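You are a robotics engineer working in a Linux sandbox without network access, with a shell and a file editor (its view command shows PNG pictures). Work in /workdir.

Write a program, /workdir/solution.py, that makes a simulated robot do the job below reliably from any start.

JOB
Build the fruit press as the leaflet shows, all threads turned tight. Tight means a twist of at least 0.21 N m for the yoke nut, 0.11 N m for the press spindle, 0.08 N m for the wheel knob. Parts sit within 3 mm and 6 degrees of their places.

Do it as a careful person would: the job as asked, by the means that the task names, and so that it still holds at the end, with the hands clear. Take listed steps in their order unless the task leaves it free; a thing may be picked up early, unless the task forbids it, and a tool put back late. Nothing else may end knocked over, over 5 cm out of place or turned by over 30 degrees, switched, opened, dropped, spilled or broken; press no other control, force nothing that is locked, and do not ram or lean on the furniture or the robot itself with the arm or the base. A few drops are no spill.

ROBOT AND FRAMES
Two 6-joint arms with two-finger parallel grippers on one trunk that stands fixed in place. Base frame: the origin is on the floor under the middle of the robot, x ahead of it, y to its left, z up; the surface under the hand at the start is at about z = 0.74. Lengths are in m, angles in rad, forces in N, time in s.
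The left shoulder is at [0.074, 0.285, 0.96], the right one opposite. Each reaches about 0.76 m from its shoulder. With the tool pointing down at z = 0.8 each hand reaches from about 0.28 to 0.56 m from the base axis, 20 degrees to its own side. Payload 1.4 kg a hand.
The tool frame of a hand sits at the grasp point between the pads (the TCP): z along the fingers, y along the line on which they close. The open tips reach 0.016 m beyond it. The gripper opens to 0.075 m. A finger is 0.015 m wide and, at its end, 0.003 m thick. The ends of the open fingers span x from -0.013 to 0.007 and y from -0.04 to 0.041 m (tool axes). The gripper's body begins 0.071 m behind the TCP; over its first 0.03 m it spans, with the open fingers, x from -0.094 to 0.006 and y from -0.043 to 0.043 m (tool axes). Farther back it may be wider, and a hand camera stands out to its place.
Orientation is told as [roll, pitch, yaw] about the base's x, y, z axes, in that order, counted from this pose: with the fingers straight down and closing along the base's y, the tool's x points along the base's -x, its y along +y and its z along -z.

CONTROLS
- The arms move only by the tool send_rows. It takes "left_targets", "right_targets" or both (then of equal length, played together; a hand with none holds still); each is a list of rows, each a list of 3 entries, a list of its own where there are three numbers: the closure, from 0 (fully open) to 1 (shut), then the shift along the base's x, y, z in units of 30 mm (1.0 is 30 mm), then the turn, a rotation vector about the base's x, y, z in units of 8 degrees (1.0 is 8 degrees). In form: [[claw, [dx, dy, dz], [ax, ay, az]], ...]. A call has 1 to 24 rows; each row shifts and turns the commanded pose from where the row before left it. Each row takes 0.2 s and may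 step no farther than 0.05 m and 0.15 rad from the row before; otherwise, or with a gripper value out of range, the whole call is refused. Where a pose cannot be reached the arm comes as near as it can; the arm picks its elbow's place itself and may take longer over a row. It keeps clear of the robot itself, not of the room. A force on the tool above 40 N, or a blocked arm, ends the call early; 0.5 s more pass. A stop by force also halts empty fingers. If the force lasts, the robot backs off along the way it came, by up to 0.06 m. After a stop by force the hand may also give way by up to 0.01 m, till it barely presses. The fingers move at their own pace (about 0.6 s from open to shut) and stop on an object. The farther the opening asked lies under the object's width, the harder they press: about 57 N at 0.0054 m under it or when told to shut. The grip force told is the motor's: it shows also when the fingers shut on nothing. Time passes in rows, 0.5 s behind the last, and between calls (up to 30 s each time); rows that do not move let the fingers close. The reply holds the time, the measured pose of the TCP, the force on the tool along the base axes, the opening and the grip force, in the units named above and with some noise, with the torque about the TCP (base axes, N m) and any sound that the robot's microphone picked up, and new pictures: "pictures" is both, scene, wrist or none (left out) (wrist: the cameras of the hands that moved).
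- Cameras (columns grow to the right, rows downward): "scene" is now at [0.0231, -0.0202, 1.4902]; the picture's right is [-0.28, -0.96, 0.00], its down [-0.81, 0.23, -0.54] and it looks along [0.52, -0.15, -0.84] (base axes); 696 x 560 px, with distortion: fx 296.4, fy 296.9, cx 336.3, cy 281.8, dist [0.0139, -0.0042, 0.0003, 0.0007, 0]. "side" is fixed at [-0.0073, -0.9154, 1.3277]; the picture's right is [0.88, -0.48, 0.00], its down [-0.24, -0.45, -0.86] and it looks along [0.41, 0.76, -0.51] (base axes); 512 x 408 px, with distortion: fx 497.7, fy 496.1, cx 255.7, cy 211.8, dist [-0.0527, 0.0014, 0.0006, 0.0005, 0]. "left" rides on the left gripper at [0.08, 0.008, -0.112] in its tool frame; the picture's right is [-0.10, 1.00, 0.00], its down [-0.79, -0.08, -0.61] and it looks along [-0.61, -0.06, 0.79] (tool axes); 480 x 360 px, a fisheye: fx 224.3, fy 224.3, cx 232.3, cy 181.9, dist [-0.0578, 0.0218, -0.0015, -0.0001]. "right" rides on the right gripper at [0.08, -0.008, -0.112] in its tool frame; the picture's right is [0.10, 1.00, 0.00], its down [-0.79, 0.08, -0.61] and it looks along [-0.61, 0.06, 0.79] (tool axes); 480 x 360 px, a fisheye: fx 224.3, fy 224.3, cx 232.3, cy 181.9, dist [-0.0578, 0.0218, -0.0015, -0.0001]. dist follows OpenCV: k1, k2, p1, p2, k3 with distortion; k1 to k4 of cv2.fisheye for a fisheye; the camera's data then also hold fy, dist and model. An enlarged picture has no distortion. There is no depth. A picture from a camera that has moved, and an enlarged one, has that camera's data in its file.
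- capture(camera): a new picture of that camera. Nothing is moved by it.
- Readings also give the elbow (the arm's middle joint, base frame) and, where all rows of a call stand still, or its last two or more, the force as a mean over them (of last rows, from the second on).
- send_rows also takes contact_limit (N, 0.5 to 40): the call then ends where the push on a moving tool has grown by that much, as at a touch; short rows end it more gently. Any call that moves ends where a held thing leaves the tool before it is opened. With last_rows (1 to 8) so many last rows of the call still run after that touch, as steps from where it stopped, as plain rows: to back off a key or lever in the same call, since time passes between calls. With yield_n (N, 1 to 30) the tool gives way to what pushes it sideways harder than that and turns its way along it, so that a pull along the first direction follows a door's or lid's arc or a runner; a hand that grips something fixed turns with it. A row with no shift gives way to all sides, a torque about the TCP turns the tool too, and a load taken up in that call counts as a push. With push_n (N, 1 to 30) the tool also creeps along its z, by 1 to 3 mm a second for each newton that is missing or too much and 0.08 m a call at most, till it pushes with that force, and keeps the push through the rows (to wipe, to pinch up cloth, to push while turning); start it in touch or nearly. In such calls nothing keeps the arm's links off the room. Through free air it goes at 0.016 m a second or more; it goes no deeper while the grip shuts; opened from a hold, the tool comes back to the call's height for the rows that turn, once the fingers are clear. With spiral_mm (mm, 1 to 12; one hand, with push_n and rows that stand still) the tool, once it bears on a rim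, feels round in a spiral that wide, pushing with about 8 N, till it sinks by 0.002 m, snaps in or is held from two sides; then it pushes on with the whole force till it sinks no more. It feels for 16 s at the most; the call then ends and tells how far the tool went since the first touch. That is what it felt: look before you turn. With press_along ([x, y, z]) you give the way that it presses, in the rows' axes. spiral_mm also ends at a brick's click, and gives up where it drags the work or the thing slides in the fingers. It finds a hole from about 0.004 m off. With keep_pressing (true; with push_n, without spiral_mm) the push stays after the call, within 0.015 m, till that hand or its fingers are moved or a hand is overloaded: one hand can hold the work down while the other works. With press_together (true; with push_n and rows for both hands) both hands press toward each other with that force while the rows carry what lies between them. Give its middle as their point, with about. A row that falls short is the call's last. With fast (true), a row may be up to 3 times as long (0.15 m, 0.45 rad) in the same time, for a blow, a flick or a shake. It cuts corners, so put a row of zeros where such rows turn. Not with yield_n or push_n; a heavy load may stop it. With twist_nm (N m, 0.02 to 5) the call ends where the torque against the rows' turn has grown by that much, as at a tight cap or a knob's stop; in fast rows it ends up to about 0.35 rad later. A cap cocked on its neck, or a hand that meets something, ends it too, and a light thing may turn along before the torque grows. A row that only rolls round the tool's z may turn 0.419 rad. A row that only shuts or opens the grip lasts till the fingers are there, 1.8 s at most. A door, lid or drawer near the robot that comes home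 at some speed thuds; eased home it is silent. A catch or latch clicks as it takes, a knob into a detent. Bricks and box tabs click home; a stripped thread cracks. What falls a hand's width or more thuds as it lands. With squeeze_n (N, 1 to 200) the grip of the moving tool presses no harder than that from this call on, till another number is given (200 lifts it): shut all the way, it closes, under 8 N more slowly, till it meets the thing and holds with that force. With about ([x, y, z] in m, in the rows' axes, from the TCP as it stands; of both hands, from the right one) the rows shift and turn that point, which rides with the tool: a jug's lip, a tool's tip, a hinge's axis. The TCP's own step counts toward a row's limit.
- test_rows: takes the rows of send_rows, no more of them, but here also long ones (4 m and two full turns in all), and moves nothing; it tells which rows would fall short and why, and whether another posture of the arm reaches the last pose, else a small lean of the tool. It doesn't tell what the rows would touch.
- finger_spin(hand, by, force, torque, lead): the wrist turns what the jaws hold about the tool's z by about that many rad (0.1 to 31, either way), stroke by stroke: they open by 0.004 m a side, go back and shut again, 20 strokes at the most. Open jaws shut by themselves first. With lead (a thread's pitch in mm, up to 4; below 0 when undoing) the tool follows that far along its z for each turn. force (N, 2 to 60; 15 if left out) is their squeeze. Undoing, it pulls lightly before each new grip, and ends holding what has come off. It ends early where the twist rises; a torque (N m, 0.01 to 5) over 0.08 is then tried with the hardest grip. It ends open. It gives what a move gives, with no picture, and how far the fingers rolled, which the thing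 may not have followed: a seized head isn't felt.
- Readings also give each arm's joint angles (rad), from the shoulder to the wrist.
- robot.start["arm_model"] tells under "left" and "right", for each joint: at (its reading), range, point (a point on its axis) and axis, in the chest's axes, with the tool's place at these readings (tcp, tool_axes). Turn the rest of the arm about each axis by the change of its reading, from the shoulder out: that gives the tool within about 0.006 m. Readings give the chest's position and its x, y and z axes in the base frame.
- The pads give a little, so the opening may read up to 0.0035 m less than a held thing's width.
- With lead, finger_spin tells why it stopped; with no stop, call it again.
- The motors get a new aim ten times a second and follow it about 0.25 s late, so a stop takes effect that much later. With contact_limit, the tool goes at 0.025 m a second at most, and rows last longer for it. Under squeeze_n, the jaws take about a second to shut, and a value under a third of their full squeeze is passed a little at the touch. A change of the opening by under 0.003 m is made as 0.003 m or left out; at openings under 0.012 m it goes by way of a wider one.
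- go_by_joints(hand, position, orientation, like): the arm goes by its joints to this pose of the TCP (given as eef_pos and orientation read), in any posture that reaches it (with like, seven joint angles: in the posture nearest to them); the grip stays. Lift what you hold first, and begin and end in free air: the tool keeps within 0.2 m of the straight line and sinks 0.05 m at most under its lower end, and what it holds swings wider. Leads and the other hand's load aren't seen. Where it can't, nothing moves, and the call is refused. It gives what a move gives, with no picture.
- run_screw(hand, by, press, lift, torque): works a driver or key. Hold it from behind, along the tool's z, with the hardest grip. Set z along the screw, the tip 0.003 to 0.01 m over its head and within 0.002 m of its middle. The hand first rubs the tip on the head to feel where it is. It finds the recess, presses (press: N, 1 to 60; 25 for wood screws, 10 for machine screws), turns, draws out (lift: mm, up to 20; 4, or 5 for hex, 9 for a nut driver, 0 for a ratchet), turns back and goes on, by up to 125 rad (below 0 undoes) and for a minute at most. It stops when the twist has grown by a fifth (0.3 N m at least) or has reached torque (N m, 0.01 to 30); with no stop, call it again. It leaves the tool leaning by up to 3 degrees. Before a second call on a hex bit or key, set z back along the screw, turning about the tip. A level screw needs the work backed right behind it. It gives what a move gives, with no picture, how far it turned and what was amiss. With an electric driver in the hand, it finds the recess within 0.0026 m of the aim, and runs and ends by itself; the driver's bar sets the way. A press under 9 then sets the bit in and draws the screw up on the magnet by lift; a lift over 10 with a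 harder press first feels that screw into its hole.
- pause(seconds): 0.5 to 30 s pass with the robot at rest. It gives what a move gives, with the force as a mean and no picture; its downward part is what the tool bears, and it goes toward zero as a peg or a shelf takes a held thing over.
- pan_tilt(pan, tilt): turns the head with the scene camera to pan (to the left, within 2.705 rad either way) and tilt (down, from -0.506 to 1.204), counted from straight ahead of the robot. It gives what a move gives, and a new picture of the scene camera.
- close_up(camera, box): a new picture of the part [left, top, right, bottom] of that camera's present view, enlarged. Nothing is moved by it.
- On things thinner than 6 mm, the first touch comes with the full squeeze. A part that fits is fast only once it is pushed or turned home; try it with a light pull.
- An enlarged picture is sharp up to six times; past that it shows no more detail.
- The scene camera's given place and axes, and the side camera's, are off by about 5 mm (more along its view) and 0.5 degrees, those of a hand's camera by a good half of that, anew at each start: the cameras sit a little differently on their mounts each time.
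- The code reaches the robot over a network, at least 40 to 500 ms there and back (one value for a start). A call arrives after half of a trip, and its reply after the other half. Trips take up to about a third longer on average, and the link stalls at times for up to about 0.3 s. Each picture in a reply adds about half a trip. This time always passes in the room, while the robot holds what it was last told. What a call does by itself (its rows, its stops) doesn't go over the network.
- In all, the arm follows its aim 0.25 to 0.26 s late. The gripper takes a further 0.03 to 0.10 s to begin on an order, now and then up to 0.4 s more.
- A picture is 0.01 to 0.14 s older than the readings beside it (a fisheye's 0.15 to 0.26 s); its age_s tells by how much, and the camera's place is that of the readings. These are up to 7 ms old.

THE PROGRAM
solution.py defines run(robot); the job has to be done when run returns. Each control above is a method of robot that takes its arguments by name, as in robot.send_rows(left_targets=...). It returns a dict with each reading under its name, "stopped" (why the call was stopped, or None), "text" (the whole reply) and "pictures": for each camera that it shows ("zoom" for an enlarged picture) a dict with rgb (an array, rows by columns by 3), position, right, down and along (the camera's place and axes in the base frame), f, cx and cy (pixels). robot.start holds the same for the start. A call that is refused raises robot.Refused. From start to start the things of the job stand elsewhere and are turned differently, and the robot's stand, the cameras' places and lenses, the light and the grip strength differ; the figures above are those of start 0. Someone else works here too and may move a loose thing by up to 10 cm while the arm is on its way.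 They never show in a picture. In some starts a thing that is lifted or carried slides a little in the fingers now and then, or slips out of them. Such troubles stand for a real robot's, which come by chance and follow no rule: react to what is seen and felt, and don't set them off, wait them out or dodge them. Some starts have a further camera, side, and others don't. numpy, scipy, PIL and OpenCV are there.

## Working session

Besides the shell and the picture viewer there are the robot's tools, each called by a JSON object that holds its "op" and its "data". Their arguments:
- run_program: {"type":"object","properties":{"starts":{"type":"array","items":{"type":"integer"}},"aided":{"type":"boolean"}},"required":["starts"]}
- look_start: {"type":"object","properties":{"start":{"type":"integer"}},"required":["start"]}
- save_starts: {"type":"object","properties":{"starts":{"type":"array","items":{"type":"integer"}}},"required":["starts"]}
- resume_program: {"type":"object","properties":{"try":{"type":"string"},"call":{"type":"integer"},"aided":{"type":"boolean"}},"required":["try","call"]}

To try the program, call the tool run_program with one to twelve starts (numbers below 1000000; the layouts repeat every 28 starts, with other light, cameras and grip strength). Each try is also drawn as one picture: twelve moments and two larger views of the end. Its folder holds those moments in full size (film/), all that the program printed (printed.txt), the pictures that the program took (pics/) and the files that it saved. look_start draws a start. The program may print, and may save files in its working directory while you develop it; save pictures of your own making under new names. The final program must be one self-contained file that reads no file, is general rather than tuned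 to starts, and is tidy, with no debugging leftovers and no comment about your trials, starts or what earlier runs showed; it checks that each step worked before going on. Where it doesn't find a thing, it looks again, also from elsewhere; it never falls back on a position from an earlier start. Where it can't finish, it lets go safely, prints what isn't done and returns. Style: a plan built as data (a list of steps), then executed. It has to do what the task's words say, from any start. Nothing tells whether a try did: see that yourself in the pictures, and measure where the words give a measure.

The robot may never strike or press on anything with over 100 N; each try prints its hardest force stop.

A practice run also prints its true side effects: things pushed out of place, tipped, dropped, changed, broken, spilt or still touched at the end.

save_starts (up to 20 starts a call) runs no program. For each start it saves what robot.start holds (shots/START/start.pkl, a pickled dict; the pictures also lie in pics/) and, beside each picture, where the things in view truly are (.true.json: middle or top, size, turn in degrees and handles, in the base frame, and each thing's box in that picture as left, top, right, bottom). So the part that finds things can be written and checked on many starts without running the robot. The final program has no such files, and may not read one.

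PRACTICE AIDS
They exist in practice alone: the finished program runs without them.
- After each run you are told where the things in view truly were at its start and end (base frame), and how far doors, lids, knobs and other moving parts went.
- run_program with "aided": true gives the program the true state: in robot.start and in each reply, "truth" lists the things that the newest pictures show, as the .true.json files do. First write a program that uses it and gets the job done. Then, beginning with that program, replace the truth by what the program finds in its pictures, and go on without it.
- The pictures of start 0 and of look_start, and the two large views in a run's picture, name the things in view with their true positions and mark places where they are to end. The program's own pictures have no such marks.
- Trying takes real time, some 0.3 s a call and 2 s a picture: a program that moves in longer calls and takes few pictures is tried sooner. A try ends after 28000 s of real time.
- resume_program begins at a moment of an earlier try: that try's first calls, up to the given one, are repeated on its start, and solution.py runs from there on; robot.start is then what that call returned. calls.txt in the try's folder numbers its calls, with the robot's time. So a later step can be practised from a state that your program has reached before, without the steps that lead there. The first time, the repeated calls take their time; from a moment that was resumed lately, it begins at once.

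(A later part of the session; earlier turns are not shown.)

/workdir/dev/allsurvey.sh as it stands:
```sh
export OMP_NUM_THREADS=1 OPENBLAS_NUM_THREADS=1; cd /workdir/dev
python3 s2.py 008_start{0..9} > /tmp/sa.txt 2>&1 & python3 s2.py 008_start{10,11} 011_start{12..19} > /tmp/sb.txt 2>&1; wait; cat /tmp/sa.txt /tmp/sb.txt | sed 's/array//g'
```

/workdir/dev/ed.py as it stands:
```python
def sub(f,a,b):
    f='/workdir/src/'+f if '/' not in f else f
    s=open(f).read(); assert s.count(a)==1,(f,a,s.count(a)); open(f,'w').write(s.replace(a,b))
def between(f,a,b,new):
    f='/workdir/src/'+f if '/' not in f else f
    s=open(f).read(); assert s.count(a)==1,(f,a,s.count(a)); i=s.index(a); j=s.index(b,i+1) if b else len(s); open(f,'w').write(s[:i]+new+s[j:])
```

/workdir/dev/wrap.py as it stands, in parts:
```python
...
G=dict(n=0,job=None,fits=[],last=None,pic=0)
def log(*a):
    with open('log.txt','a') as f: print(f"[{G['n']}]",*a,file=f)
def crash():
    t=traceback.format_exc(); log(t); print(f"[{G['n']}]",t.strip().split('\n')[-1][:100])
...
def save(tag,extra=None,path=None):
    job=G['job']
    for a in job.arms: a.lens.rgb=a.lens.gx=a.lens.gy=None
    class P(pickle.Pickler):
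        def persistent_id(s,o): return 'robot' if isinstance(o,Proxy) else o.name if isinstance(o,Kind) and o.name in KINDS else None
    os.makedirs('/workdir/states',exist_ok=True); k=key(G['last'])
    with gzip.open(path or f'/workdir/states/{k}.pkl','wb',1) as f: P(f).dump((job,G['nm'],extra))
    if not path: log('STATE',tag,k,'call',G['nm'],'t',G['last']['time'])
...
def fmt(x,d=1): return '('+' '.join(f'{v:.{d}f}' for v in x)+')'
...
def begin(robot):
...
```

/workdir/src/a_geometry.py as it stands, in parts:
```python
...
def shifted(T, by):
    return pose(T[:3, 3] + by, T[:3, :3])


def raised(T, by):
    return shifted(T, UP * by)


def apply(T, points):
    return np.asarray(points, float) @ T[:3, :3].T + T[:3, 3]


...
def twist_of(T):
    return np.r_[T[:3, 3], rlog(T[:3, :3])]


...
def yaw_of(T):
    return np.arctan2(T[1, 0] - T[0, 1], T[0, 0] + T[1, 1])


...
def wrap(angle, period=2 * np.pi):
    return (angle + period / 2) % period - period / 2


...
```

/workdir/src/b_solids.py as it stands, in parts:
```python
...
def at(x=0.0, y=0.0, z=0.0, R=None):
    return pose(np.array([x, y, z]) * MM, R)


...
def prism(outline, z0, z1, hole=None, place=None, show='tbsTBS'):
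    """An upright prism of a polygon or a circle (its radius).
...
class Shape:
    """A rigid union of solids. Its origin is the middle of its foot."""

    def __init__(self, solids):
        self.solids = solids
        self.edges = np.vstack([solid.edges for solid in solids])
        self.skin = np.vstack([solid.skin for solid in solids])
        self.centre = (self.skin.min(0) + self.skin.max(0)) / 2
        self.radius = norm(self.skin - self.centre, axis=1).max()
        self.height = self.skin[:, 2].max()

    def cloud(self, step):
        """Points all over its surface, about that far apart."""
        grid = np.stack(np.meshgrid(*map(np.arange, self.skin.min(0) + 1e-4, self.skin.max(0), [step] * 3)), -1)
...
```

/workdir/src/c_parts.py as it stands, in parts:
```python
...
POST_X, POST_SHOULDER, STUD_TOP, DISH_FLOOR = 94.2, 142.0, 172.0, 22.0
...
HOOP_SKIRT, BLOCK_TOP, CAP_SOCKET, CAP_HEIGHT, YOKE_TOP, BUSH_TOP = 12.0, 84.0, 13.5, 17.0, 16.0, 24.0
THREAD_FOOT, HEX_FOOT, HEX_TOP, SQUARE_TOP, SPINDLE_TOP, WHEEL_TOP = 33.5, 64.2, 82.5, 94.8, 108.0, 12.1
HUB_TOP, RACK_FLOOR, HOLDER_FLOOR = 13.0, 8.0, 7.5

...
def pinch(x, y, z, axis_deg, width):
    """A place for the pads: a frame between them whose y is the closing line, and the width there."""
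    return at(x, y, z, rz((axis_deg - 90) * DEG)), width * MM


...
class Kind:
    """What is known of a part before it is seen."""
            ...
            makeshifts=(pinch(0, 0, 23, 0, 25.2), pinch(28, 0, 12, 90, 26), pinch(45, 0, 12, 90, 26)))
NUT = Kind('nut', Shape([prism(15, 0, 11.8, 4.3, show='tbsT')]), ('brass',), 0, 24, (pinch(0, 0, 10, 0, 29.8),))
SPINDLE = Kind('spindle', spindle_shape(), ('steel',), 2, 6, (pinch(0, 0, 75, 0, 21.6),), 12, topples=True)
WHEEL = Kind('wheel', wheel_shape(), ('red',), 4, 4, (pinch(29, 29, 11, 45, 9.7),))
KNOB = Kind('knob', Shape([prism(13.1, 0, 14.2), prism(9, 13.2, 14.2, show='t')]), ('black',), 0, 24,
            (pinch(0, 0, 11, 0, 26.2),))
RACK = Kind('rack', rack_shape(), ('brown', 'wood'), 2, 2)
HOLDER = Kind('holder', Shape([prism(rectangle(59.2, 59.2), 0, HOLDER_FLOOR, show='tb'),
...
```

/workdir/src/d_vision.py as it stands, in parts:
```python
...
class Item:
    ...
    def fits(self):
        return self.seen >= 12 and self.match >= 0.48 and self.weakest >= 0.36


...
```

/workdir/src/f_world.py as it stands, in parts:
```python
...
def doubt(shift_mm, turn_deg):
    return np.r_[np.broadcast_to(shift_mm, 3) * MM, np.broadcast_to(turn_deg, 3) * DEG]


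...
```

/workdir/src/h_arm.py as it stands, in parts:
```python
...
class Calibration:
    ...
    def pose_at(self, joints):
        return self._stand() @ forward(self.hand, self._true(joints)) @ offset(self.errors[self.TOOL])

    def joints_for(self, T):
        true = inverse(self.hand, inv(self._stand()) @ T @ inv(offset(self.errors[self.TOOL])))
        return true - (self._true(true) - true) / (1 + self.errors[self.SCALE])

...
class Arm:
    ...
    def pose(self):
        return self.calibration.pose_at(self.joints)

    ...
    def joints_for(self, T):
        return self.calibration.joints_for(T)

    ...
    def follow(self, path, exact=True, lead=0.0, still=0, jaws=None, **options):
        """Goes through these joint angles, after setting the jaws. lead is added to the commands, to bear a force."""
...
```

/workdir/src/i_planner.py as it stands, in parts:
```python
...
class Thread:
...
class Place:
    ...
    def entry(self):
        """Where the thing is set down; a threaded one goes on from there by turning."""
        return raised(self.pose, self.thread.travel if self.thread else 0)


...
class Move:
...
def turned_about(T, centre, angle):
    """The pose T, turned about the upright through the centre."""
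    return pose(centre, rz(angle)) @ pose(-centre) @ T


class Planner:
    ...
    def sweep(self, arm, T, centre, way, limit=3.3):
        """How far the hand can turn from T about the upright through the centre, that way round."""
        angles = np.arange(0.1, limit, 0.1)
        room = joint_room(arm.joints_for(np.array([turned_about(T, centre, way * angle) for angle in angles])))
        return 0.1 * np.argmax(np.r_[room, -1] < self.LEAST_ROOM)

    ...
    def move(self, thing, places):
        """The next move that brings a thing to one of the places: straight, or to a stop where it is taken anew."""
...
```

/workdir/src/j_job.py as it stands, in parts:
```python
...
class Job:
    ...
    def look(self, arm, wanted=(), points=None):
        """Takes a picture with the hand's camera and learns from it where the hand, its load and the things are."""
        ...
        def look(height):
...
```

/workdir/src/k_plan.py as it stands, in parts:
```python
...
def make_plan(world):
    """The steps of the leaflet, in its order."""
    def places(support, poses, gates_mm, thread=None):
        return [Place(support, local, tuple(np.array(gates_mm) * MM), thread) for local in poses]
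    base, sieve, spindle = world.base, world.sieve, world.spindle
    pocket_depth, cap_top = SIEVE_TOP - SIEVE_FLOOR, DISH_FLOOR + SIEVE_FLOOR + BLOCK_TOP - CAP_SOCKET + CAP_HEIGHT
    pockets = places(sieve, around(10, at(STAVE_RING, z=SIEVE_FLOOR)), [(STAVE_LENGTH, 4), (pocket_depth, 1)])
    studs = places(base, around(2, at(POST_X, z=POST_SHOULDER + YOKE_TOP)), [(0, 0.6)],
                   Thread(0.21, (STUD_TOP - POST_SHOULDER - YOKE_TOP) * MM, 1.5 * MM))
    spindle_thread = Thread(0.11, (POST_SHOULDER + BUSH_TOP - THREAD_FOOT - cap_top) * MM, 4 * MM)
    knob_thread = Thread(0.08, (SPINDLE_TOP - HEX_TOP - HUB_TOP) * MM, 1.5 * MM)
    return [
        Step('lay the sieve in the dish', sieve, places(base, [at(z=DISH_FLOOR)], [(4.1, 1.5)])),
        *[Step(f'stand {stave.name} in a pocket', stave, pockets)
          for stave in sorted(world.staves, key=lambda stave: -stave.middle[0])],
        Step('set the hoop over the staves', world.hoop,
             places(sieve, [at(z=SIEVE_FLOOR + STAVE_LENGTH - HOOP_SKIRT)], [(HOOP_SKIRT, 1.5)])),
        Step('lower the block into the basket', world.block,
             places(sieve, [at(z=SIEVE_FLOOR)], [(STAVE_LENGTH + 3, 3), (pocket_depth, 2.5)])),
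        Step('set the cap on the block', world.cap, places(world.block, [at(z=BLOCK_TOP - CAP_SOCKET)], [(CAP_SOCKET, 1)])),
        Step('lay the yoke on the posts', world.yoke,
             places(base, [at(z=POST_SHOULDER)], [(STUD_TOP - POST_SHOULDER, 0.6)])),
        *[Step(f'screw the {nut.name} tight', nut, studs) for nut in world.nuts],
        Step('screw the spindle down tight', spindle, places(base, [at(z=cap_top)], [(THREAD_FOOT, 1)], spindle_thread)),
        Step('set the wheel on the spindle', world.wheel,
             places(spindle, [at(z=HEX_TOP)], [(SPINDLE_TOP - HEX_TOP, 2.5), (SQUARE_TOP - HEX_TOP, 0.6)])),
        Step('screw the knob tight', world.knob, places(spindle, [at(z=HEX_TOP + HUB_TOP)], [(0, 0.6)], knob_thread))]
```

```bash
cd /workdir/dev; export OMP_NUM_THREADS=1 OPENBLAS_NUM_THREADS=1; python3 - <<'E'
from ed import *
between('c_parts.py',"NUT = Kind(","SPINDLE = Kind(","""NUT = Kind('nut', Shape([prism(8, 0, 3.4, show=''), prism(14.6, 3.4, 15.5, 4.2, show='tbsT')], 0.85), ('brass',), 0, 24,
           (pinch(0, 0, 10.5, 0, 29.6),))
""")
between('c_parts.py',"KNOB = Kind(","RACK = Kind(","""KNOB = Kind('knob', Shape([prism(9, 0, 2.5, show=''), prism(13.2, 2.5, 14.8), prism(9.1, 13.8, 14.8, show='t')], 0.65),
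            ('black',), 0, 24, (pinch(0, 0, 10.5, 0, 26.4),))
""")
sub('b_solids.py','''Its origin is the middle of its foot."""

    def __init__(self, solids):
        self.solids = solids
''','''Its origin is the middle of its foot; clarity is below 1 where its edges show badly."""

    def __init__(self, solids, clarity=1.0):
        self.solids, self.clarity = solids, clarity
''')
sub('d_vision.py',"return self.seen >= 12 and self.match >= 0.48 and self.weakest >= 0.36","return self.seen >= 12 and min(self.match / 0.48, self.weakest / 0.36) >= self.shape.clarity")
sub('k_plan.py',"""[(0, 0.6)],
                   Thread(0.21, (STUD_TOP - POST_SHOULDER - YOKE_TOP) * MM, 1.5 * MM))""","""[(NUT_LEAD_IN, 1.2)],
                   Thread(0.21, (STUD_TOP - NUT_LEAD_IN - POST_SHOULDER - YOKE_TOP) * MM, 1.5 * MM))""")
sub('c_parts.py',"HUB_TOP, RACK_FLOOR, HOLDER_FLOOR = 13.0, 8.0, 7.5","HUB_TOP, RACK_FLOOR, HOLDER_FLOOR, NUT_LEAD_IN, KNOB_LEAD_IN = 13.0, 8.0, 7.5, 6.0, 5.0")
E
cd ..; cat > dev/xscrew.py <<'E'
from wrap import *
def xscrew(job,arm,grasp,place,limit=1.5):
    save('screw',(arm,grasp,place))
    w=job.world; nut=arm.held; pitch=place.thread.pitch; axis=place.pose[:3,3]
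    start=arm.calibration.pose_at(arm.target); start=shifted(start,place.entry[:3,3]-(start@arm.hold)[:3,3])
    stroke=np.pi/3*min(3,job.planner.sweep(arm,start,axis,-1)//(np.pi/3)); log('AT stroke',stroke)
    def path(a0,a1,z0,z1,step):
        n=int(abs(a1-a0)/step)+1
        return arm.joints_for(np.array([raised(turned_about(start,axis,-a),z) for a,z in zip(np.linspace(a0,a1,n+1)[1:],np.linspace(z0,z1,n+1)[1:])]))
    def lag(): return np.degrees(wrap(yaw_of(arm.pose)-yaw_of(arm.calibration.pose_at(arm.target))))
    def where(t):
        p=twist_of(inv(place.pose)@arm.pose@arm.hold)*U
        log('AT',t,fmt(p[:3]),f'yaw {np.degrees(wrap(yaw_of(start)-yaw_of(arm.pose)-1.5)+1.5):.1f} lag {lag():.1f} M {arm.moment[2]:.2f} F',fmt(arm.force,0),f'w {arm.opening*1e3:.1f}')
        assert abs(arm.opening-arm.held_width)<4*MM,'lost'
    def see(h,yaw):
        T=raised(place.pose,h); T[:3,:3]=yaw; nut.put(T,place.support,doubt((.15,.15,1.5),(.3,.3,4))); arm.held=None
        job.look(arm,[nut],apply(nut.pose,nut.kind.shape.skin)); assert nut.shown,'not shown'
        h=nut.pose[2,3]-place.pose[2,3]; log('AT seen',round(h*1e3,1)); nut.local=None; arm.held=nut; return h
    h=place.thread.travel; press=3*MM; tight=0
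    for k in range(30):
        z=h-place.thread.travel-press; dz=pitch*stroke/2/np.pi
        if h>2.5*dz+MM:
            arm.follow(path(0,stroke,z,z-dz,.41 if k else .14),exact=False,fast=bool(k),jaws=0); where(f'turned {k}')
        else:
            a=0; n=0
            while a<stroke-.01:
                s=min(np.pi/6 if not tight else .035,stroke-a)
                try: arm.follow(path(a,a+s,z-dz*a/stroke,z-dz*(a+s)/stroke,.06),exact=False,jaws=0 if a==0 else None,**(dict(still=2) if tight else dict(twist_nm=.1)))
                except Blocked as e:
                    tight=1; where('blocked'); a=wrap(yaw_of(start)-yaw_of(arm.pose)-1.5)+1.5; continue
                a+=s; where(f'a {a:.2f}'); n+=tight
                if abs(arm.moment[2])>.15: tight=1
                if abs(arm.moment[2])>limit or 'crack' in G['last']['text'] or n>40: return
        R=(arm.pose@arm.hold)[:3,:3]; R=rz(yaw_of(R)); h-=dz; z-=dz
        arm.follow(path(stroke,0,z,z,.41),exact=False,fast=True,jaws=grasp.opening,still=1); h=see(h,R)
        arm.hold=arm.hold@at(R=rz(-stroke))
Job.screw=xscrew
E
cat > solution.py <<'E'
import sys
sys.path.insert(0,'/workdir/dev')
from xscrew import *
def run(robot):
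    try:
        job,(arm,grasp,place)=begin(robot); w=job.world; nut=arm.held
        arm.hold=arm.first_hold=shifted(arm.hold,np.array([-1.3,0,0])*MM)
        place=min(make_plan(w)[15].places,key=lambda p:norm(p.pose-place.pose))
        job.put(nut,Move(grasp,grasp,place,0))
        for step in make_plan(w)[16:17]: job.planner.move(step.thing,step.places)
    except Exception: crash()
E
```

```text
(no output)
```

{"op": "resume_program", "data": {"try": "018_start3", "call": 250}}

```text
start 3: the program ran to its end; ended at 770 s after 120 calls; force stops 0; side effects: none; picture: runs/024_start3/film.png
truly, at the start (base frame, m): press base middle [0.52, -0.077, 0.826], turned -108.0 degrees; sieve base middle [0.502, 0.156, 0.749], turned -109.0 degrees; beech stave middle [0.323, -0.235, 0.786], turned -17.0 degrees; beech stave middle [0.307, -0.288, 0.786], turned -17.0 degrees; beech stave middle [0.291, -0.341, 0.786], turned -17.0 degrees; beech stave middle [0.275, -0.393, 0.786], turned -17.0 degrees; beech stave middle [0.259, -0.446, 0.786], turned -17.0 degrees; beech stave middle [0.376, -0.252, 0.786], turned -17.0 degrees; beech stave middle [0.36, -0.304, 0.786], turned -17.0 degrees; beech stave middle [0.344, -0.357, 0.786], turned -17.0 degrees; beech stave middle [0.328, -0.41, 0.786], turned -17.0 degrees; beech stave middle [0.313, -0.462, 0.786], turned -17.0 degrees; top hoop middle [0.753, 0.199, 0.747], turned -138.0 degrees; press block middle [0.579, -0.389, 0.782], turned 125.0 degrees; thrust cap middle [0.341, -0.133, 0.748], turned -67.0 degrees; press yoke middle [0.425, -0.323, 0.752], turned -106.0 degrees
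truly, at the end (base frame, m): press base middle [0.366, -0.075, 0.826], turned -106.0 degrees; sieve base middle [0.378, -0.078, 0.771], turned -142.0 degrees; beech stave middle [0.323, -0.235, 0.786], turned -17.0 degrees; beech stave middle [0.307, -0.288, 0.786], turned -17.0 degrees; beech stave middle [0.291, -0.341, 0.786], turned -17.0 degrees; beech stave middle [0.275, -0.393, 0.786], turned -17.0 degrees; beech stave middle [0.259, -0.446, 0.786], turned -17.0 degrees; beech stave middle [0.376, -0.252, 0.786], turned -17.0 degrees; beech stave middle [0.36, -0.304, 0.786], turned -17.0 degrees; beech stave middle [0.344, -0.357, 0.786], turned -17.0 degrees; beech stave middle [0.328, -0.41, 0.786], turned -17.0 degrees; beech stave middle [0.313, -0.462, 0.786], turned -17.0 degrees; top hoop middle [0.753, 0.199, 0.747], turned -138.0 degrees; press block middle [0.379, -0.077, 0.807], turned 172.0 degrees; thrust cap middle [0.379, -0.077, 0.844], turned -111.0 degrees; press yoke middle [0.377, -0.078, 0.894], turned 74.0 degrees
```

```bash
cd /workdir; sed -n '/STATE put/,/STATE screw/p' runs/024_start3/log.txt | cut -c1-150;  grep "AT \|TEXT\|Error" runs/024_start3/log.txt | cut -c1-110 | head -100
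```

```text
[250] STATE put 2aaf7768aaa1 call 250 t 512.3
[251]  r rows2 z214 lag (-0.9 -0.1 2.9) (0.2 -0.5 0.2) F (-2 -0 -2) M (0.05 -0.03 -0.02) w28.4
[252]  r rows3 z211 lag (1.0 0.3 0.4) (0.3 -0.4 -0.1) F (0 0 1) M (0.03 0.04 -0.02) w28.4
[253]  LOOK r corr (0.2 0.2 0.3) (0.2 -0.1 -0.1) base:534/71/67(0.5 0.3 0.0) sieve:683/72/68 yoke:629/85/77 block:129/78/75 held 134/69/62 d(-0.1 -0.2
[254]  r rows9 z200 lag (-0.0 0.1 -1.0) (-0.2 0.1 0.0) F (3 -1 -0) M (0.01 0.03 -0.01) w28.4
[255]  LOOK r corr (-0.1 -0.3 -0.6) (0.0 0.1 -0.0) base:527/71/66(0.2 -0.0 0.0) sieve:702/73/69 yoke:557/82/71 block:133/78/76 held 138/68/58 d(-0.1 0
[256]  r rows12 z190 lag (0.1 0.6 0.8) (-0.0 -0.3 -0.0) F (-0 1 0) M (0.01 0.01 0.02) w28.4
[257]  r rows2 z189 lag (0.0 0.8 1.8) (-0.0 -0.1 -0.0) F (0 -0 3) M (-0.01 0.06 -0.04) w28.4
[257] STATE screw 60a1161e9242 call 257 t 524.2
[257] AT stroke 3.141592653589793
[259] AT turned 0 (-1.4 -1.7 5.5) yaw 179.5 lag 0.5 M 0.10 F (2 2 -0) w 27.9
[261] AT seen 6.4
[262] AT turned 1 (-2.0 -1.9 8.3) yaw 179.4 lag 0.6 M 0.06 F (1 2 4) w 26.6
[264] AT seen 5.3
[265] AT turned 2 (-2.0 -1.7 5.2) yaw 179.5 lag 0.5 M 0.07 F (-1 -0 2) w 26.8
[267] AT seen 4.3
[268] AT turned 3 (-1.6 -1.8 4.6) yaw 179.6 lag 0.4 M 0.07 F (3 2 2) w 27.1
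[270] AT seen 3.4
[271] AT turned 4 (-1.1 -1.5 3.6) yaw 179.4 lag 0.6 M 0.08 F (2 2 0) w 27.1
[273] AT seen 3.0
[274] AT turned 5 (-0.9 -1.1 2.2) yaw 179.5 lag 0.5 M 0.07 F (2 -0 1) w 27.1
[276] AT seen 2.0
[277] AT a 0.52 (-0.0 0.8 1.8) yaw 29.8 lag 0.2 M 0.04 F (-2 -0 2) w 27.1
[278] AT a 1.05 (-0.8 -0.4 1.9) yaw 59.7 lag 0.3 M 0.03 F (1 -0 -0) w 27.1
[279] AT a 1.57 (-0.4 -0.6 1.6) yaw 90.1 lag -0.1 M 0.07 F (-4 -1 0) w 27.1
[280] AT a 2.09 (-0.5 -1.0 1.4) yaw 119.8 lag 0.2 M 0.06 F (2 1 1) w 27.1
[281] AT a 2.62 (-0.6 -1.4 1.3) yaw 150.1 lag -0.1 M 0.08 F (2 1 2) w 27.1
[282] AT a 3.14 (-1.4 -1.4 1.3) yaw 179.8 lag 0.2 M 0.05 F (3 3 2) w 27.1
[284] AT seen 1.5
[285] AT a 0.52 (0.0 0.4 2.6) yaw 29.9 lag 0.1 M 0.08 F (-2 -1 -1) w 27.1
[286] AT a 1.05 (-0.6 -0.3 2.5) yaw 59.8 lag 0.2 M 0.03 F (-1 -0 1) w 27.1
[287] AT a 1.57 (-0.6 -0.6 2.4) yaw 90.0 lag -0.0 M 0.06 F (-2 -1 1) w 27.1
[288] AT a 2.09 (-0.5 -1.3 2.0) yaw 119.8 lag 0.2 M 0.09 F (1 0 1) w 27.1
[289] AT a 2.62 (-0.8 -1.1 2.2) yaw 150.1 lag -0.1 M 0.07 F (2 1 2) w 27.1
[290] AT a 3.14 (-0.9 -1.2 1.9) yaw 179.7 lag 0.3 M 0.04 F (0 1 -0) w 27.1
[292] AT seen 0.9
[293] AT a 0.52 (0.7 0.7 2.0) yaw 29.8 lag 0.2 M 0.08 F (-2 -1 0) w 26.8
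[294] AT a 1.05 (0.2 -0.6 1.5) yaw 60.0 lag -0.0 M 0.06 F (-4 -1 -0) w 26.8
[295] AT a 1.57 (0.2 -1.1 1.6) yaw 90.1 lag -0.1 M 0.02 F (-3 -1 0) w 26.8
[296] AT a 2.09 (-0.2 -1.7 1.2) yaw 119.8 lag 0.2 M 0.05 F (1 -0 -2) w 26.8
[297] AT a 2.62 (-0.8 -1.9 1.0) yaw 149.7 lag 0.3 M 0.04 F (1 0 -1) w 26.8
[298] AT a 3.14 (-1.4 -1.9 1.4) yaw 179.5 lag 0.5 M 0.06 F (1 2 1) w 26.8
[300] AT seen 0.1
[301] AT a 0.52 (0.6 0.9 2.9) yaw 30.2 lag -0.2 M 0.01 F (-1 1 1) w 26.8
[302] AT a 1.05 (0.4 -0.5 2.6) yaw 60.2 lag -0.2 M 0.04 F (-1 -0 0) w 26.8
[303] AT a 1.57 (0.3 -1.3 2.3) yaw 89.9 lag 0.1 M 0.05 F (-3 0 0) w 26.8
[304] AT a 2.09 (-0.1 -2.0 2.2) yaw 119.9 lag 0.1 M 0.07 F (-1 -1 -1) w 26.8
[305] AT a 2.62 (-0.7 -1.8 2.3) yaw 149.7 lag 0.3 M 0.04 F (-0 1 -0) w 26.6
[306] AT a 3.14 (-1.6 -1.9 2.5) yaw 180.1 lag -0.1 M 0.04 F (2 2 2) w 26.6
[308] AT seen -0.5
[309] AT a 0.52 (1.6 0.9 2.4) yaw 30.3 lag -0.3 M 0.07 F (-1 -0 0) w 27.1
[310] AT a 1.05 (1.0 -0.9 2.0) yaw 60.1 lag -0.1 M 0.07 F (-4 -1 0) w 27.1
[311] AT a 1.57 (0.8 -1.8 1.9) yaw 90.4 lag -0.4 M 0.07 F (-3 -1 0) w 27.1
[312] AT a 2.09 (-0.0 -2.8 1.7) yaw 119.7 lag 0.3 M 0.02 F (1 0 -0) w 27.1
[313] AT a 2.62 (-1.1 -2.9 1.8) yaw 149.8 lag 0.2 M 0.07 F (0 1 -0) w 27.1
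[314] AT a 3.14 (-2.0 -2.3 1.6) yaw 180.3 lag -0.3 M 0.05 F (4 4 1) w 27.1
[316] AT seen -1.2
[317] AT a 0.52 (1.3 0.7 2.8) yaw 30.1 lag -0.1 M 0.06 F (-1 -1 1) w 26.6
[318] AT a 1.05 (1.1 -0.8 2.7) yaw 60.4 lag -0.4 M 0.10 F (-4 -1 1) w 26.6
[319] AT a 1.57 (0.5 -1.7 2.5) yaw 90.2 lag -0.2 M 0.07 F (-3 1 -1) w 26.6
[320] AT a 2.09 (0.1 -2.4 2.2) yaw 120.1 lag -0.1 M 0.04 F (1 2 0) w 26.6
[321] AT a 2.62 (-0.9 -2.5 2.3) yaw 149.6 lag 0.4 M 0.05 F (2 1 0) w 26.6
[322] AT a 3.14 (-1.8 -2.3 2.2) yaw 180.1 lag -0.1 M 0.07 F (0 2 1) w 26.6
[324] AT seen -1.9
[325] TEXT stopped in row 6 (right hand): the torque grew by the amount asked; the commanded pose is now the m
[326] AT blocked (-0.0 1.0 3.8) yaw 12.7 lag 0.0 M -0.06 F (-1 0 0) w 26.6
[327] AT a 0.26 (0.1 1.0 3.1) yaw 13.0 lag 1.7 M 0.03 F (2 3 10) w 26.6
[328] AT a 0.29 (0.1 1.2 3.3) yaw 14.1 lag 2.6 M 0.17 F (1 0 4) w 26.6
[329] AT a 0.33 (0.1 1.1 3.3) yaw 16.0 lag 2.8 M 0.23 F (-3 0 3) w 26.6
[330] AT a 0.36 (0.0 1.1 3.2) yaw 17.9 lag 2.8 M 0.22 F (-3 -2 1) w 26.6
[331] AT a 0.40 (0.1 1.1 3.2) yaw 20.0 lag 2.8 M 0.26 F (-4 -2 3) w 26.6
[332] AT a 0.43 (0.2 1.2 3.1) yaw 21.5 lag 3.3 M 0.36 F (-4 -2 4) w 26.6
[333] AT a 0.47 (0.3 1.1 3.1) yaw 23.1 lag 3.7 M 0.29 F (-2 -1 4) w 26.6
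[334] AT a 0.50 (0.2 1.0 3.2) yaw 24.9 lag 3.9 M 0.38 F (-1 -1 4) w 26.6
[335] AT a 0.54 (0.3 0.8 3.1) yaw 26.4 lag 4.3 M 0.41 F (-1 -1 4) w 26.6
[336] AT a 0.57 (0.4 0.9 3.3) yaw 27.9 lag 4.8 M 0.44 F (-1 -2 3) w 26.6
[337] AT a 0.61 (0.4 0.9 3.2) yaw 29.8 lag 5.0 M 0.48 F (-1 -2 3) w 26.6
[338] AT a 0.64 (0.3 0.8 3.2) yaw 31.3 lag 5.5 M 0.57 F (-1 -1 4) w 26.6
[339] AT a 0.68 (0.5 0.8 3.2) yaw 33.1 lag 5.7 M 0.59 F (-3 -2 4) w 26.8
[340] AT a 0.71 (0.5 0.7 3.2) yaw 34.9 lag 5.9 M 0.66 F (-1 -1 2) w 26.8
[341] AT a 0.75 (0.6 0.7 3.2) yaw 36.6 lag 6.2 M 0.72 F (-2 -2 3) w 26.8
[342] AT a 0.78 (0.7 0.7 3.2) yaw 38.3 lag 6.5 M 0.73 F (-2 -2 3) w 26.8
[343] AT a 0.82 (0.8 0.5 3.1) yaw 40.0 lag 6.8 M 0.79 F (-3 -2 3) w 26.8
[344] AT a 0.85 (0.4 -0.1 2.9) yaw 41.6 lag 7.2 M 0.79 F (-1 -0 6) w 27.1
[345] AT a 0.89 (0.5 -0.2 2.9) yaw 43.4 lag 7.5 M 0.86 F (-1 -0 4) w 27.1
[346] AT a 0.92 (0.8 -0.3 3.0) yaw 45.2 lag 7.6 M 0.90 F (-2 -1 4) w 27.1
[347] AT a 0.96 (1.0 -0.3 3.0) yaw 47.0 lag 7.9 M 0.89 F (-2 -2 4) w 27.3
[348] AT a 0.99 (1.2 -0.4 2.9) yaw 49.5 lag 7.4 M 0.82 F (-1 -2 5) w 27.5
[349] AT a 1.03 (1.7 -0.5 2.9) yaw 51.9 lag 6.9 M 0.75 F (-2 -1 4) w 27.7
[350] AT a 1.06 (1.9 -0.5 2.9) yaw 53.8 lag 7.0 M 0.74 F (-1 -0 4) w 27.9
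[351] AT a 1.10 (2.2 -0.8 2.9) yaw 56.2 lag 6.7 M 0.74 F (-1 -0 4) w 28.2
[352] AT a 1.13 (2.7 -1.2 2.9) yaw 58.8 lag 6.1 M 0.75 F (-2 -1 4) w 28.4
[353] AT a 1.17 (3.1 -1.4 2.9) yaw 60.9 lag 6.0 M 0.66 F (-3 -1 3) w 28.4
[354] AT a 1.20 (3.7 -1.8 3.0) yaw 63.2 lag 5.6 M 0.60 F (-2 0 4) w 28.6
[355] AT a 1.24 (4.1 -2.4 3.0) yaw 65.7 lag 5.2 M 0.58 F (-2 -1 4) w 28.6
[356] AT a 1.27 (4.4 -2.7 3.1) yaw 68.0 lag 4.9 M 0.52 F (-4 -1 3) w 28.6
[357] AT a 1.31 (5.4 -4.3 3.2) yaw 73.5 lag 1.4 M -0.06 F (-2 0 3) w 27.9
[358] AT a 1.34 (5.7 -5.0 3.0) yaw 75.6 lag 1.3 M 0.04 F (-5 -0 2) w 27.5
[359] AT a 1.38 (5.9 -5.4 3.1) yaw 77.2 lag 1.7 M 0.06 F (-4 0 4) w 27.5
[360] AT a 1.41 (5.9 -5.7 2.8) yaw 78.7 lag 2.2 M 0.07 F (-3 -1 4) w 27.3
[361] AT a 1.45 (6.2 -6.4 3.1) yaw 80.4 lag 2.5 M 0.15 F (-4 0 4) w 27.1
[362] AT a 1.48 (6.4 -7.0 3.0) yaw 82.5 lag 2.4 M 0.17 F (-3 -1 4) w 26.8
[363] AT a 1.52 (6.7 -7.3 3.1) yaw 84.2 lag 2.8 M 0.25 F (-3 -1 4) w 26.6
[364] AT a 1.55 (6.8 -7.7 3.1) yaw 85.7 lag 3.2 M 0.31 F (-3 -0 4) w 26.6
[365] AT a 1.59 (7.0 -8.0 3.1) yaw 87.2 lag 3.7 M 0.39 F (-4 -2 3) w 26.6
[366] AT a 1.62 (7.2 -8.4 3.2) yaw 88.7 lag 4.2 M 0.39 F (-4 0 4) w 26.6
[367] AT a 1.66 (7.5 -8.7 3.2) yaw 90.6 lag 4.3 M 0.44 F (-3 -2 5) w 26.4
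[368] TEXT None right hand out of reach, approached as far as the arm can: row 1 (row 1: the arm can't take th
```

```bash
cd /workdir
python3 dev/sm.py runs/018_start5 | cut -c1-150 | tail -22; awk '/CARRY yoke/{c++} c>=2 && c<=3' runs/018_start5/log.txt | grep -v STATE | cut -c1-175 | head -64
```

```text
== runs/018_start5
13 sieve right 0/0 10/10 1.0 @6 put@25 calls 12+11 looks 8 (-0.7 0.1 -0.0 -0.1 -0.2 -0.0)
36 press block right 0/0 10/10 0.9 @35 put@43 calls 7+12 looks 5 (1.1 1.2 -0.5 -0.1 -0.2 -0.0)
55 thrust cap right 0/0 10/10 1.2 @54 put@63 calls 8+11 looks 6 (0.1 -1.2 -0.6 -1.1 0.9 0.0)
74 yoke right 0/0 10/10 1.2 @73 put@81 calls 7+12 looks 5 (0.5 -0.2 -2.9 -0.6 0.0 0.0)
93 yoke right 1/0 10/10 1.4 @92 put@100 put@109
  117 NOTE mishap the yoke does not go all the way down
117 yoke right 1/0 10/10 1.4 @116 put@123 calls 6+11 looks 5 (0.5 -0.5 -3.0 -0.4 -0.1 -0.0)
134 yoke right 0/0 10/10 1.4 @133 put@141 put@150
  158 NOTE mishap the yoke does not go all the way down
158 yoke right 1/0 10/10 1.4 @157 put@164 calls 6+11 looks 5 (0.6 -0.5 -2.9 -0.4 -0.1 0.0)
175 yoke right 0/0 10/10 1.4 @174 put@182 put@201
  207 NOTE mishap the yoke does not go all the way down
  !lib.Failed: the yoke does not go all the way down
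  !lib.Failed: the yoke does not go all the way down
[93] CARRY yoke right tilt 1/0 gaps 10/10 cost 1.4 to press base (0 0 145)
[94]  r rows3 z207 lag (1.5 -5.2 10.0) (-1.1 -1.6 -0.2) F (-2 -1 -1) M (-0.05 -0.02 -0.03) w45.8
[95]  LOOK r corr (0.0 0.1 2.0) (0.1 -0.2 -0.0) sieve:528/62/58 base:377/73/66 yoke:291/84/77 hoop:106/79/71 0.2s
[96]  LOOK r corr (-0.1 -0.4 -1.6) (-0.1 0.1 -0.0) yoke:582/88/85(-0.3 0.1 -0.2) base:565/77/76(-0.1 0.2 0.0) sieve:797/81/79 hoop:172/78/70 0.3s
[97]  r rows9 z196 lag (-0.5 0.9 4.4) (-0.0 -0.4 -0.1) F (0 -0 1) M (0.05 0.02 -0.01) w45.8
[98]  r rows12 z194 lag (1.0 0.2 1.8) (-0.0 -0.1 -0.1) F (-0 0 1) M (0.01 0.03 0.00) w45.8
[99]  r rows5 z164 lag (0.2 -0.1 0.9) (-0.0 -0.1 -0.1) F (0 1 2) M (0.00 0.00 -0.04) w45.8
[100]  r rows1 z163 lag (-0.4 -0.1 -0.5) (-0.1 0.1 0.1) F (-2 0 2) M (0.14 -0.10 -0.09) w25.8
[101]  r rows4 z204 lag (-0.1 1.6 -4.9) (0.4 0.9 0.2) F (-2 -1 -8) M (-0.02 -0.07 0.03) w25.8
[102]  r rows3 z198 lag (-0.5 2.3 -10.7) (0.8 1.3 0.1) F (0 -1 -4) M (-0.03 0.00 -0.03) w25.8
[103]  LOOK r corr (0.8 0.3 -1.5) (0.1 -0.0 -0.2) base:502/81/79(-0.2 -0.1 0.0) sieve:620/79/75 hoop:168/78/68 nut:82/77/72 held 605/86/82 d(0.6 -0.0 -0.0 -0.8 -1.0 0.0) 0.2s
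[104]  r rows12 z194 lag (-0.1 2.2 -4.7) (0.3 0.9 -0.2) F (2 -0 -3) M (0.23 -0.06 -0.03) w25.8
[105]  r rows13 z195 lag (0.7 0.2 -4.3) (0.2 0.6 0.1) F (0 -0 -5) M (0.00 0.02 -0.05) w25.8
[106]  LOOK r corr (0.3 0.3 -0.3) (0.0 -0.0 0.1) base:503/83/81(-0.1 -0.1 0.0) sieve:640/79/73 hoop:163/77/69 nut:82/77/71 held 606/87/84 d(-0.1 0.0 0.0 0.0 -0.2 -0.1) 0.3s
[107]  r rows13 z190 lag (1.7 -0.5 3.3) (-0.8 -0.6 0.1) F (4 1 -0) M (-0.27 0.17 -0.13) w25.8
[108]  r rows7 z183 lag (2.7 -0.5 19.0) (-0.8 -2.2 0.2) F (3 4 7) M (-0.25 0.21 -0.19) w25.8
[109]  r rows3 z183 lag (2.7 -0.5 24.6) (-0.8 -2.7 0.2) F (3 3 9) M (-0.20 0.22 -0.17) w25.8
[110]  r rows4 z221 lag (1.5 0.8 12.3) (-0.3 -1.7 0.7) F (-3 -1 -7) M (-0.05 -0.05 -0.01) w25.8
[111]  r rows3 z212 lag (0.5 -1.5 2.4) (0.1 -0.5 -0.0) F (0 0 -6) M (0.01 0.03 -0.01) w25.8
[112]  LOOK r corr (-0.3 0.0 -0.0) (0.0 0.1 -0.0) base:483/83/81(-0.1 0.2 0.0) sieve:579/78/71 hoop:167/77/68 nut:82/77/74 held 466/85/82 d(-0.2 0.0 0.1 0.5 4.2 -0.1) 0.3s
[113]  r rows11 z163 lag (0.3 0.3 2.0) (-0.5 -0.7 -0.2) F (2 -1 -2) M (0.34 -0.15 -0.04) w25.8
[114]  r rows2 z163 lag (0.3 0.3 2.0) (-0.5 -0.7 -0.2) F (1 0 -2) M (0.37 -0.15 -0.03) w25.8
[115]  r rows1 z163 lag (-3.0 -2.3 0.8) (-0.7 0.7 -0.1) F (-0 0 -1) M (0.03 -0.03 -0.01) w45.8
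[116]  r rows7 z211 lag (2.4 -1.4 13.7) (-0.4 -1.4 0.4) F (-1 -0 -1) M (0.03 -0.02 0.01) w45.8
[117]  LOOK r corr (-1.0 -0.3 1.1) (-0.1 0.0 0.0) yoke:562/88/86(0.0 -0.0 -0.5) base:561/81/79(-0.0 -0.0 0.0) sieve:797/79/75 hoop:184/79/71 0.3s
[117] NOTE mishap the yoke does not go all the way down
[117] CARRY yoke right tilt 1/0 gaps 10/10 cost 1.4 to press base (0 0 145)
[118]  r rows3 z207 lag (2.8 -1.8 10.6) (-0.5 -1.0 0.1) F (1 0 1) M (0.04 -0.01 0.01) w45.8
[119]  LOOK r corr (-0.4 -0.3 0.9) (-0.0 -0.0 0.0) sieve:530/60/53 base:402/69/62 yoke:293/87/85 hoop:112/78/68 0.2s
[120]  LOOK r corr (0.3 0.0 -0.9) (-0.0 -0.0 -0.1) base:604/80/78(-0.2 0.0 0.0) yoke:555/89/87(-0.2 0.0 0.0) sieve:794/79/75 hoop:186/79/71 0.3s
[121]  r rows9 z192 lag (-1.9 -1.4 0.5) (-0.1 0.2 0.1) F (-0 0 2) M (0.02 0.02 -0.03) w45.8
[122]  r rows6 z164 lag (-1.6 -0.4 1.5) (-0.1 -0.0 0.1) F (1 -0 2) M (0.00 0.03 0.03) w45.8
[123]  r rows1 z162 lag (0.4 -0.1 -1.5) (-0.0 -0.2 -0.2) F (-1 0 1) M (-0.02 -0.05 -0.04) w25.8
[124]  r rows4 z200 lag (-1.0 0.3 -10.3) (-0.0 1.0 -0.3) F (-1 -0 -8) M (-0.06 -0.05 0.00) w25.8
[125]  r rows3 z195 lag (-1.7 2.1 -14.5) (0.7 1.6 -0.1) F (1 0 -5) M (0.00 0.04 -0.03) w25.8
[126]  LOOK r corr (0.6 0.7 -1.0) (0.2 -0.1 -0.0) base:481/81/79(-0.1 -0.1 0.0) sieve:609/81/77 hoop:167/77/67 nut:82/80/77 held 604/89/81 d(0.7 -0.0 0.7 -0.9 -1.0 -0.0) 0.3s
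[127]  r rows14 z195 lag (-0.0 1.2 -3.3) (0.3 0.7 0.2) F (1 -0 -6) M (-0.02 0.00 0.00) w25.8
[128]  r rows13 z197 lag (2.2 0.6 -1.9) (-0.2 0.2 -0.0) F (2 -1 -5) M (0.00 -0.02 0.00) w25.8
[129]  LOOK r corr (0.3 -0.1 -0.3) (0.0 -0.0 -0.0) base:482/83/81(-0.1 0.1 0.0) sieve:653/78/71 hoop:154/77/68 nut:82/80/75 held 606/88/81 d(-0.0 0.0 0.1 0.0 -0.1 -0.0) 0.3s
[130]  r rows12 z184 lag (-0.5 0.5 -3.2) (0.1 0.1 -0.3) F (2 0 -6) M (0.01 0.01 -0.07) w25.8
[131]  r rows7 z164 lag (-0.6 0.2 0.4) (0.2 -0.4 -0.1) F (2 0 -5) M (0.02 -0.01 -0.07) w25.8
[132]  r rows1 z165 lag (-1.2 -2.9 0.7) (-0.9 0.2 0.0) F (1 -0 -0) M (0.02 0.01 -0.02) w45.8
[133]  r rows7 z221 lag (3.4 -2.2 20.4) (-0.5 -1.9 0.2) F (1 0 0) M (0.05 0.00 -0.01) w45.8
[134]  LOOK r corr (-1.3 -0.4 1.8) (-0.2 0.1 -0.0) yoke:589/87/83(-0.7 -0.3 -3.0) base:574/79/77(-0.2 0.0 0.0) sieve:816/78/75 hoop:175/81/71 0.3s
[134] PLACED yoke (0.5 -0.5 -3.0 -0.4 -0.1 -0.0)
```

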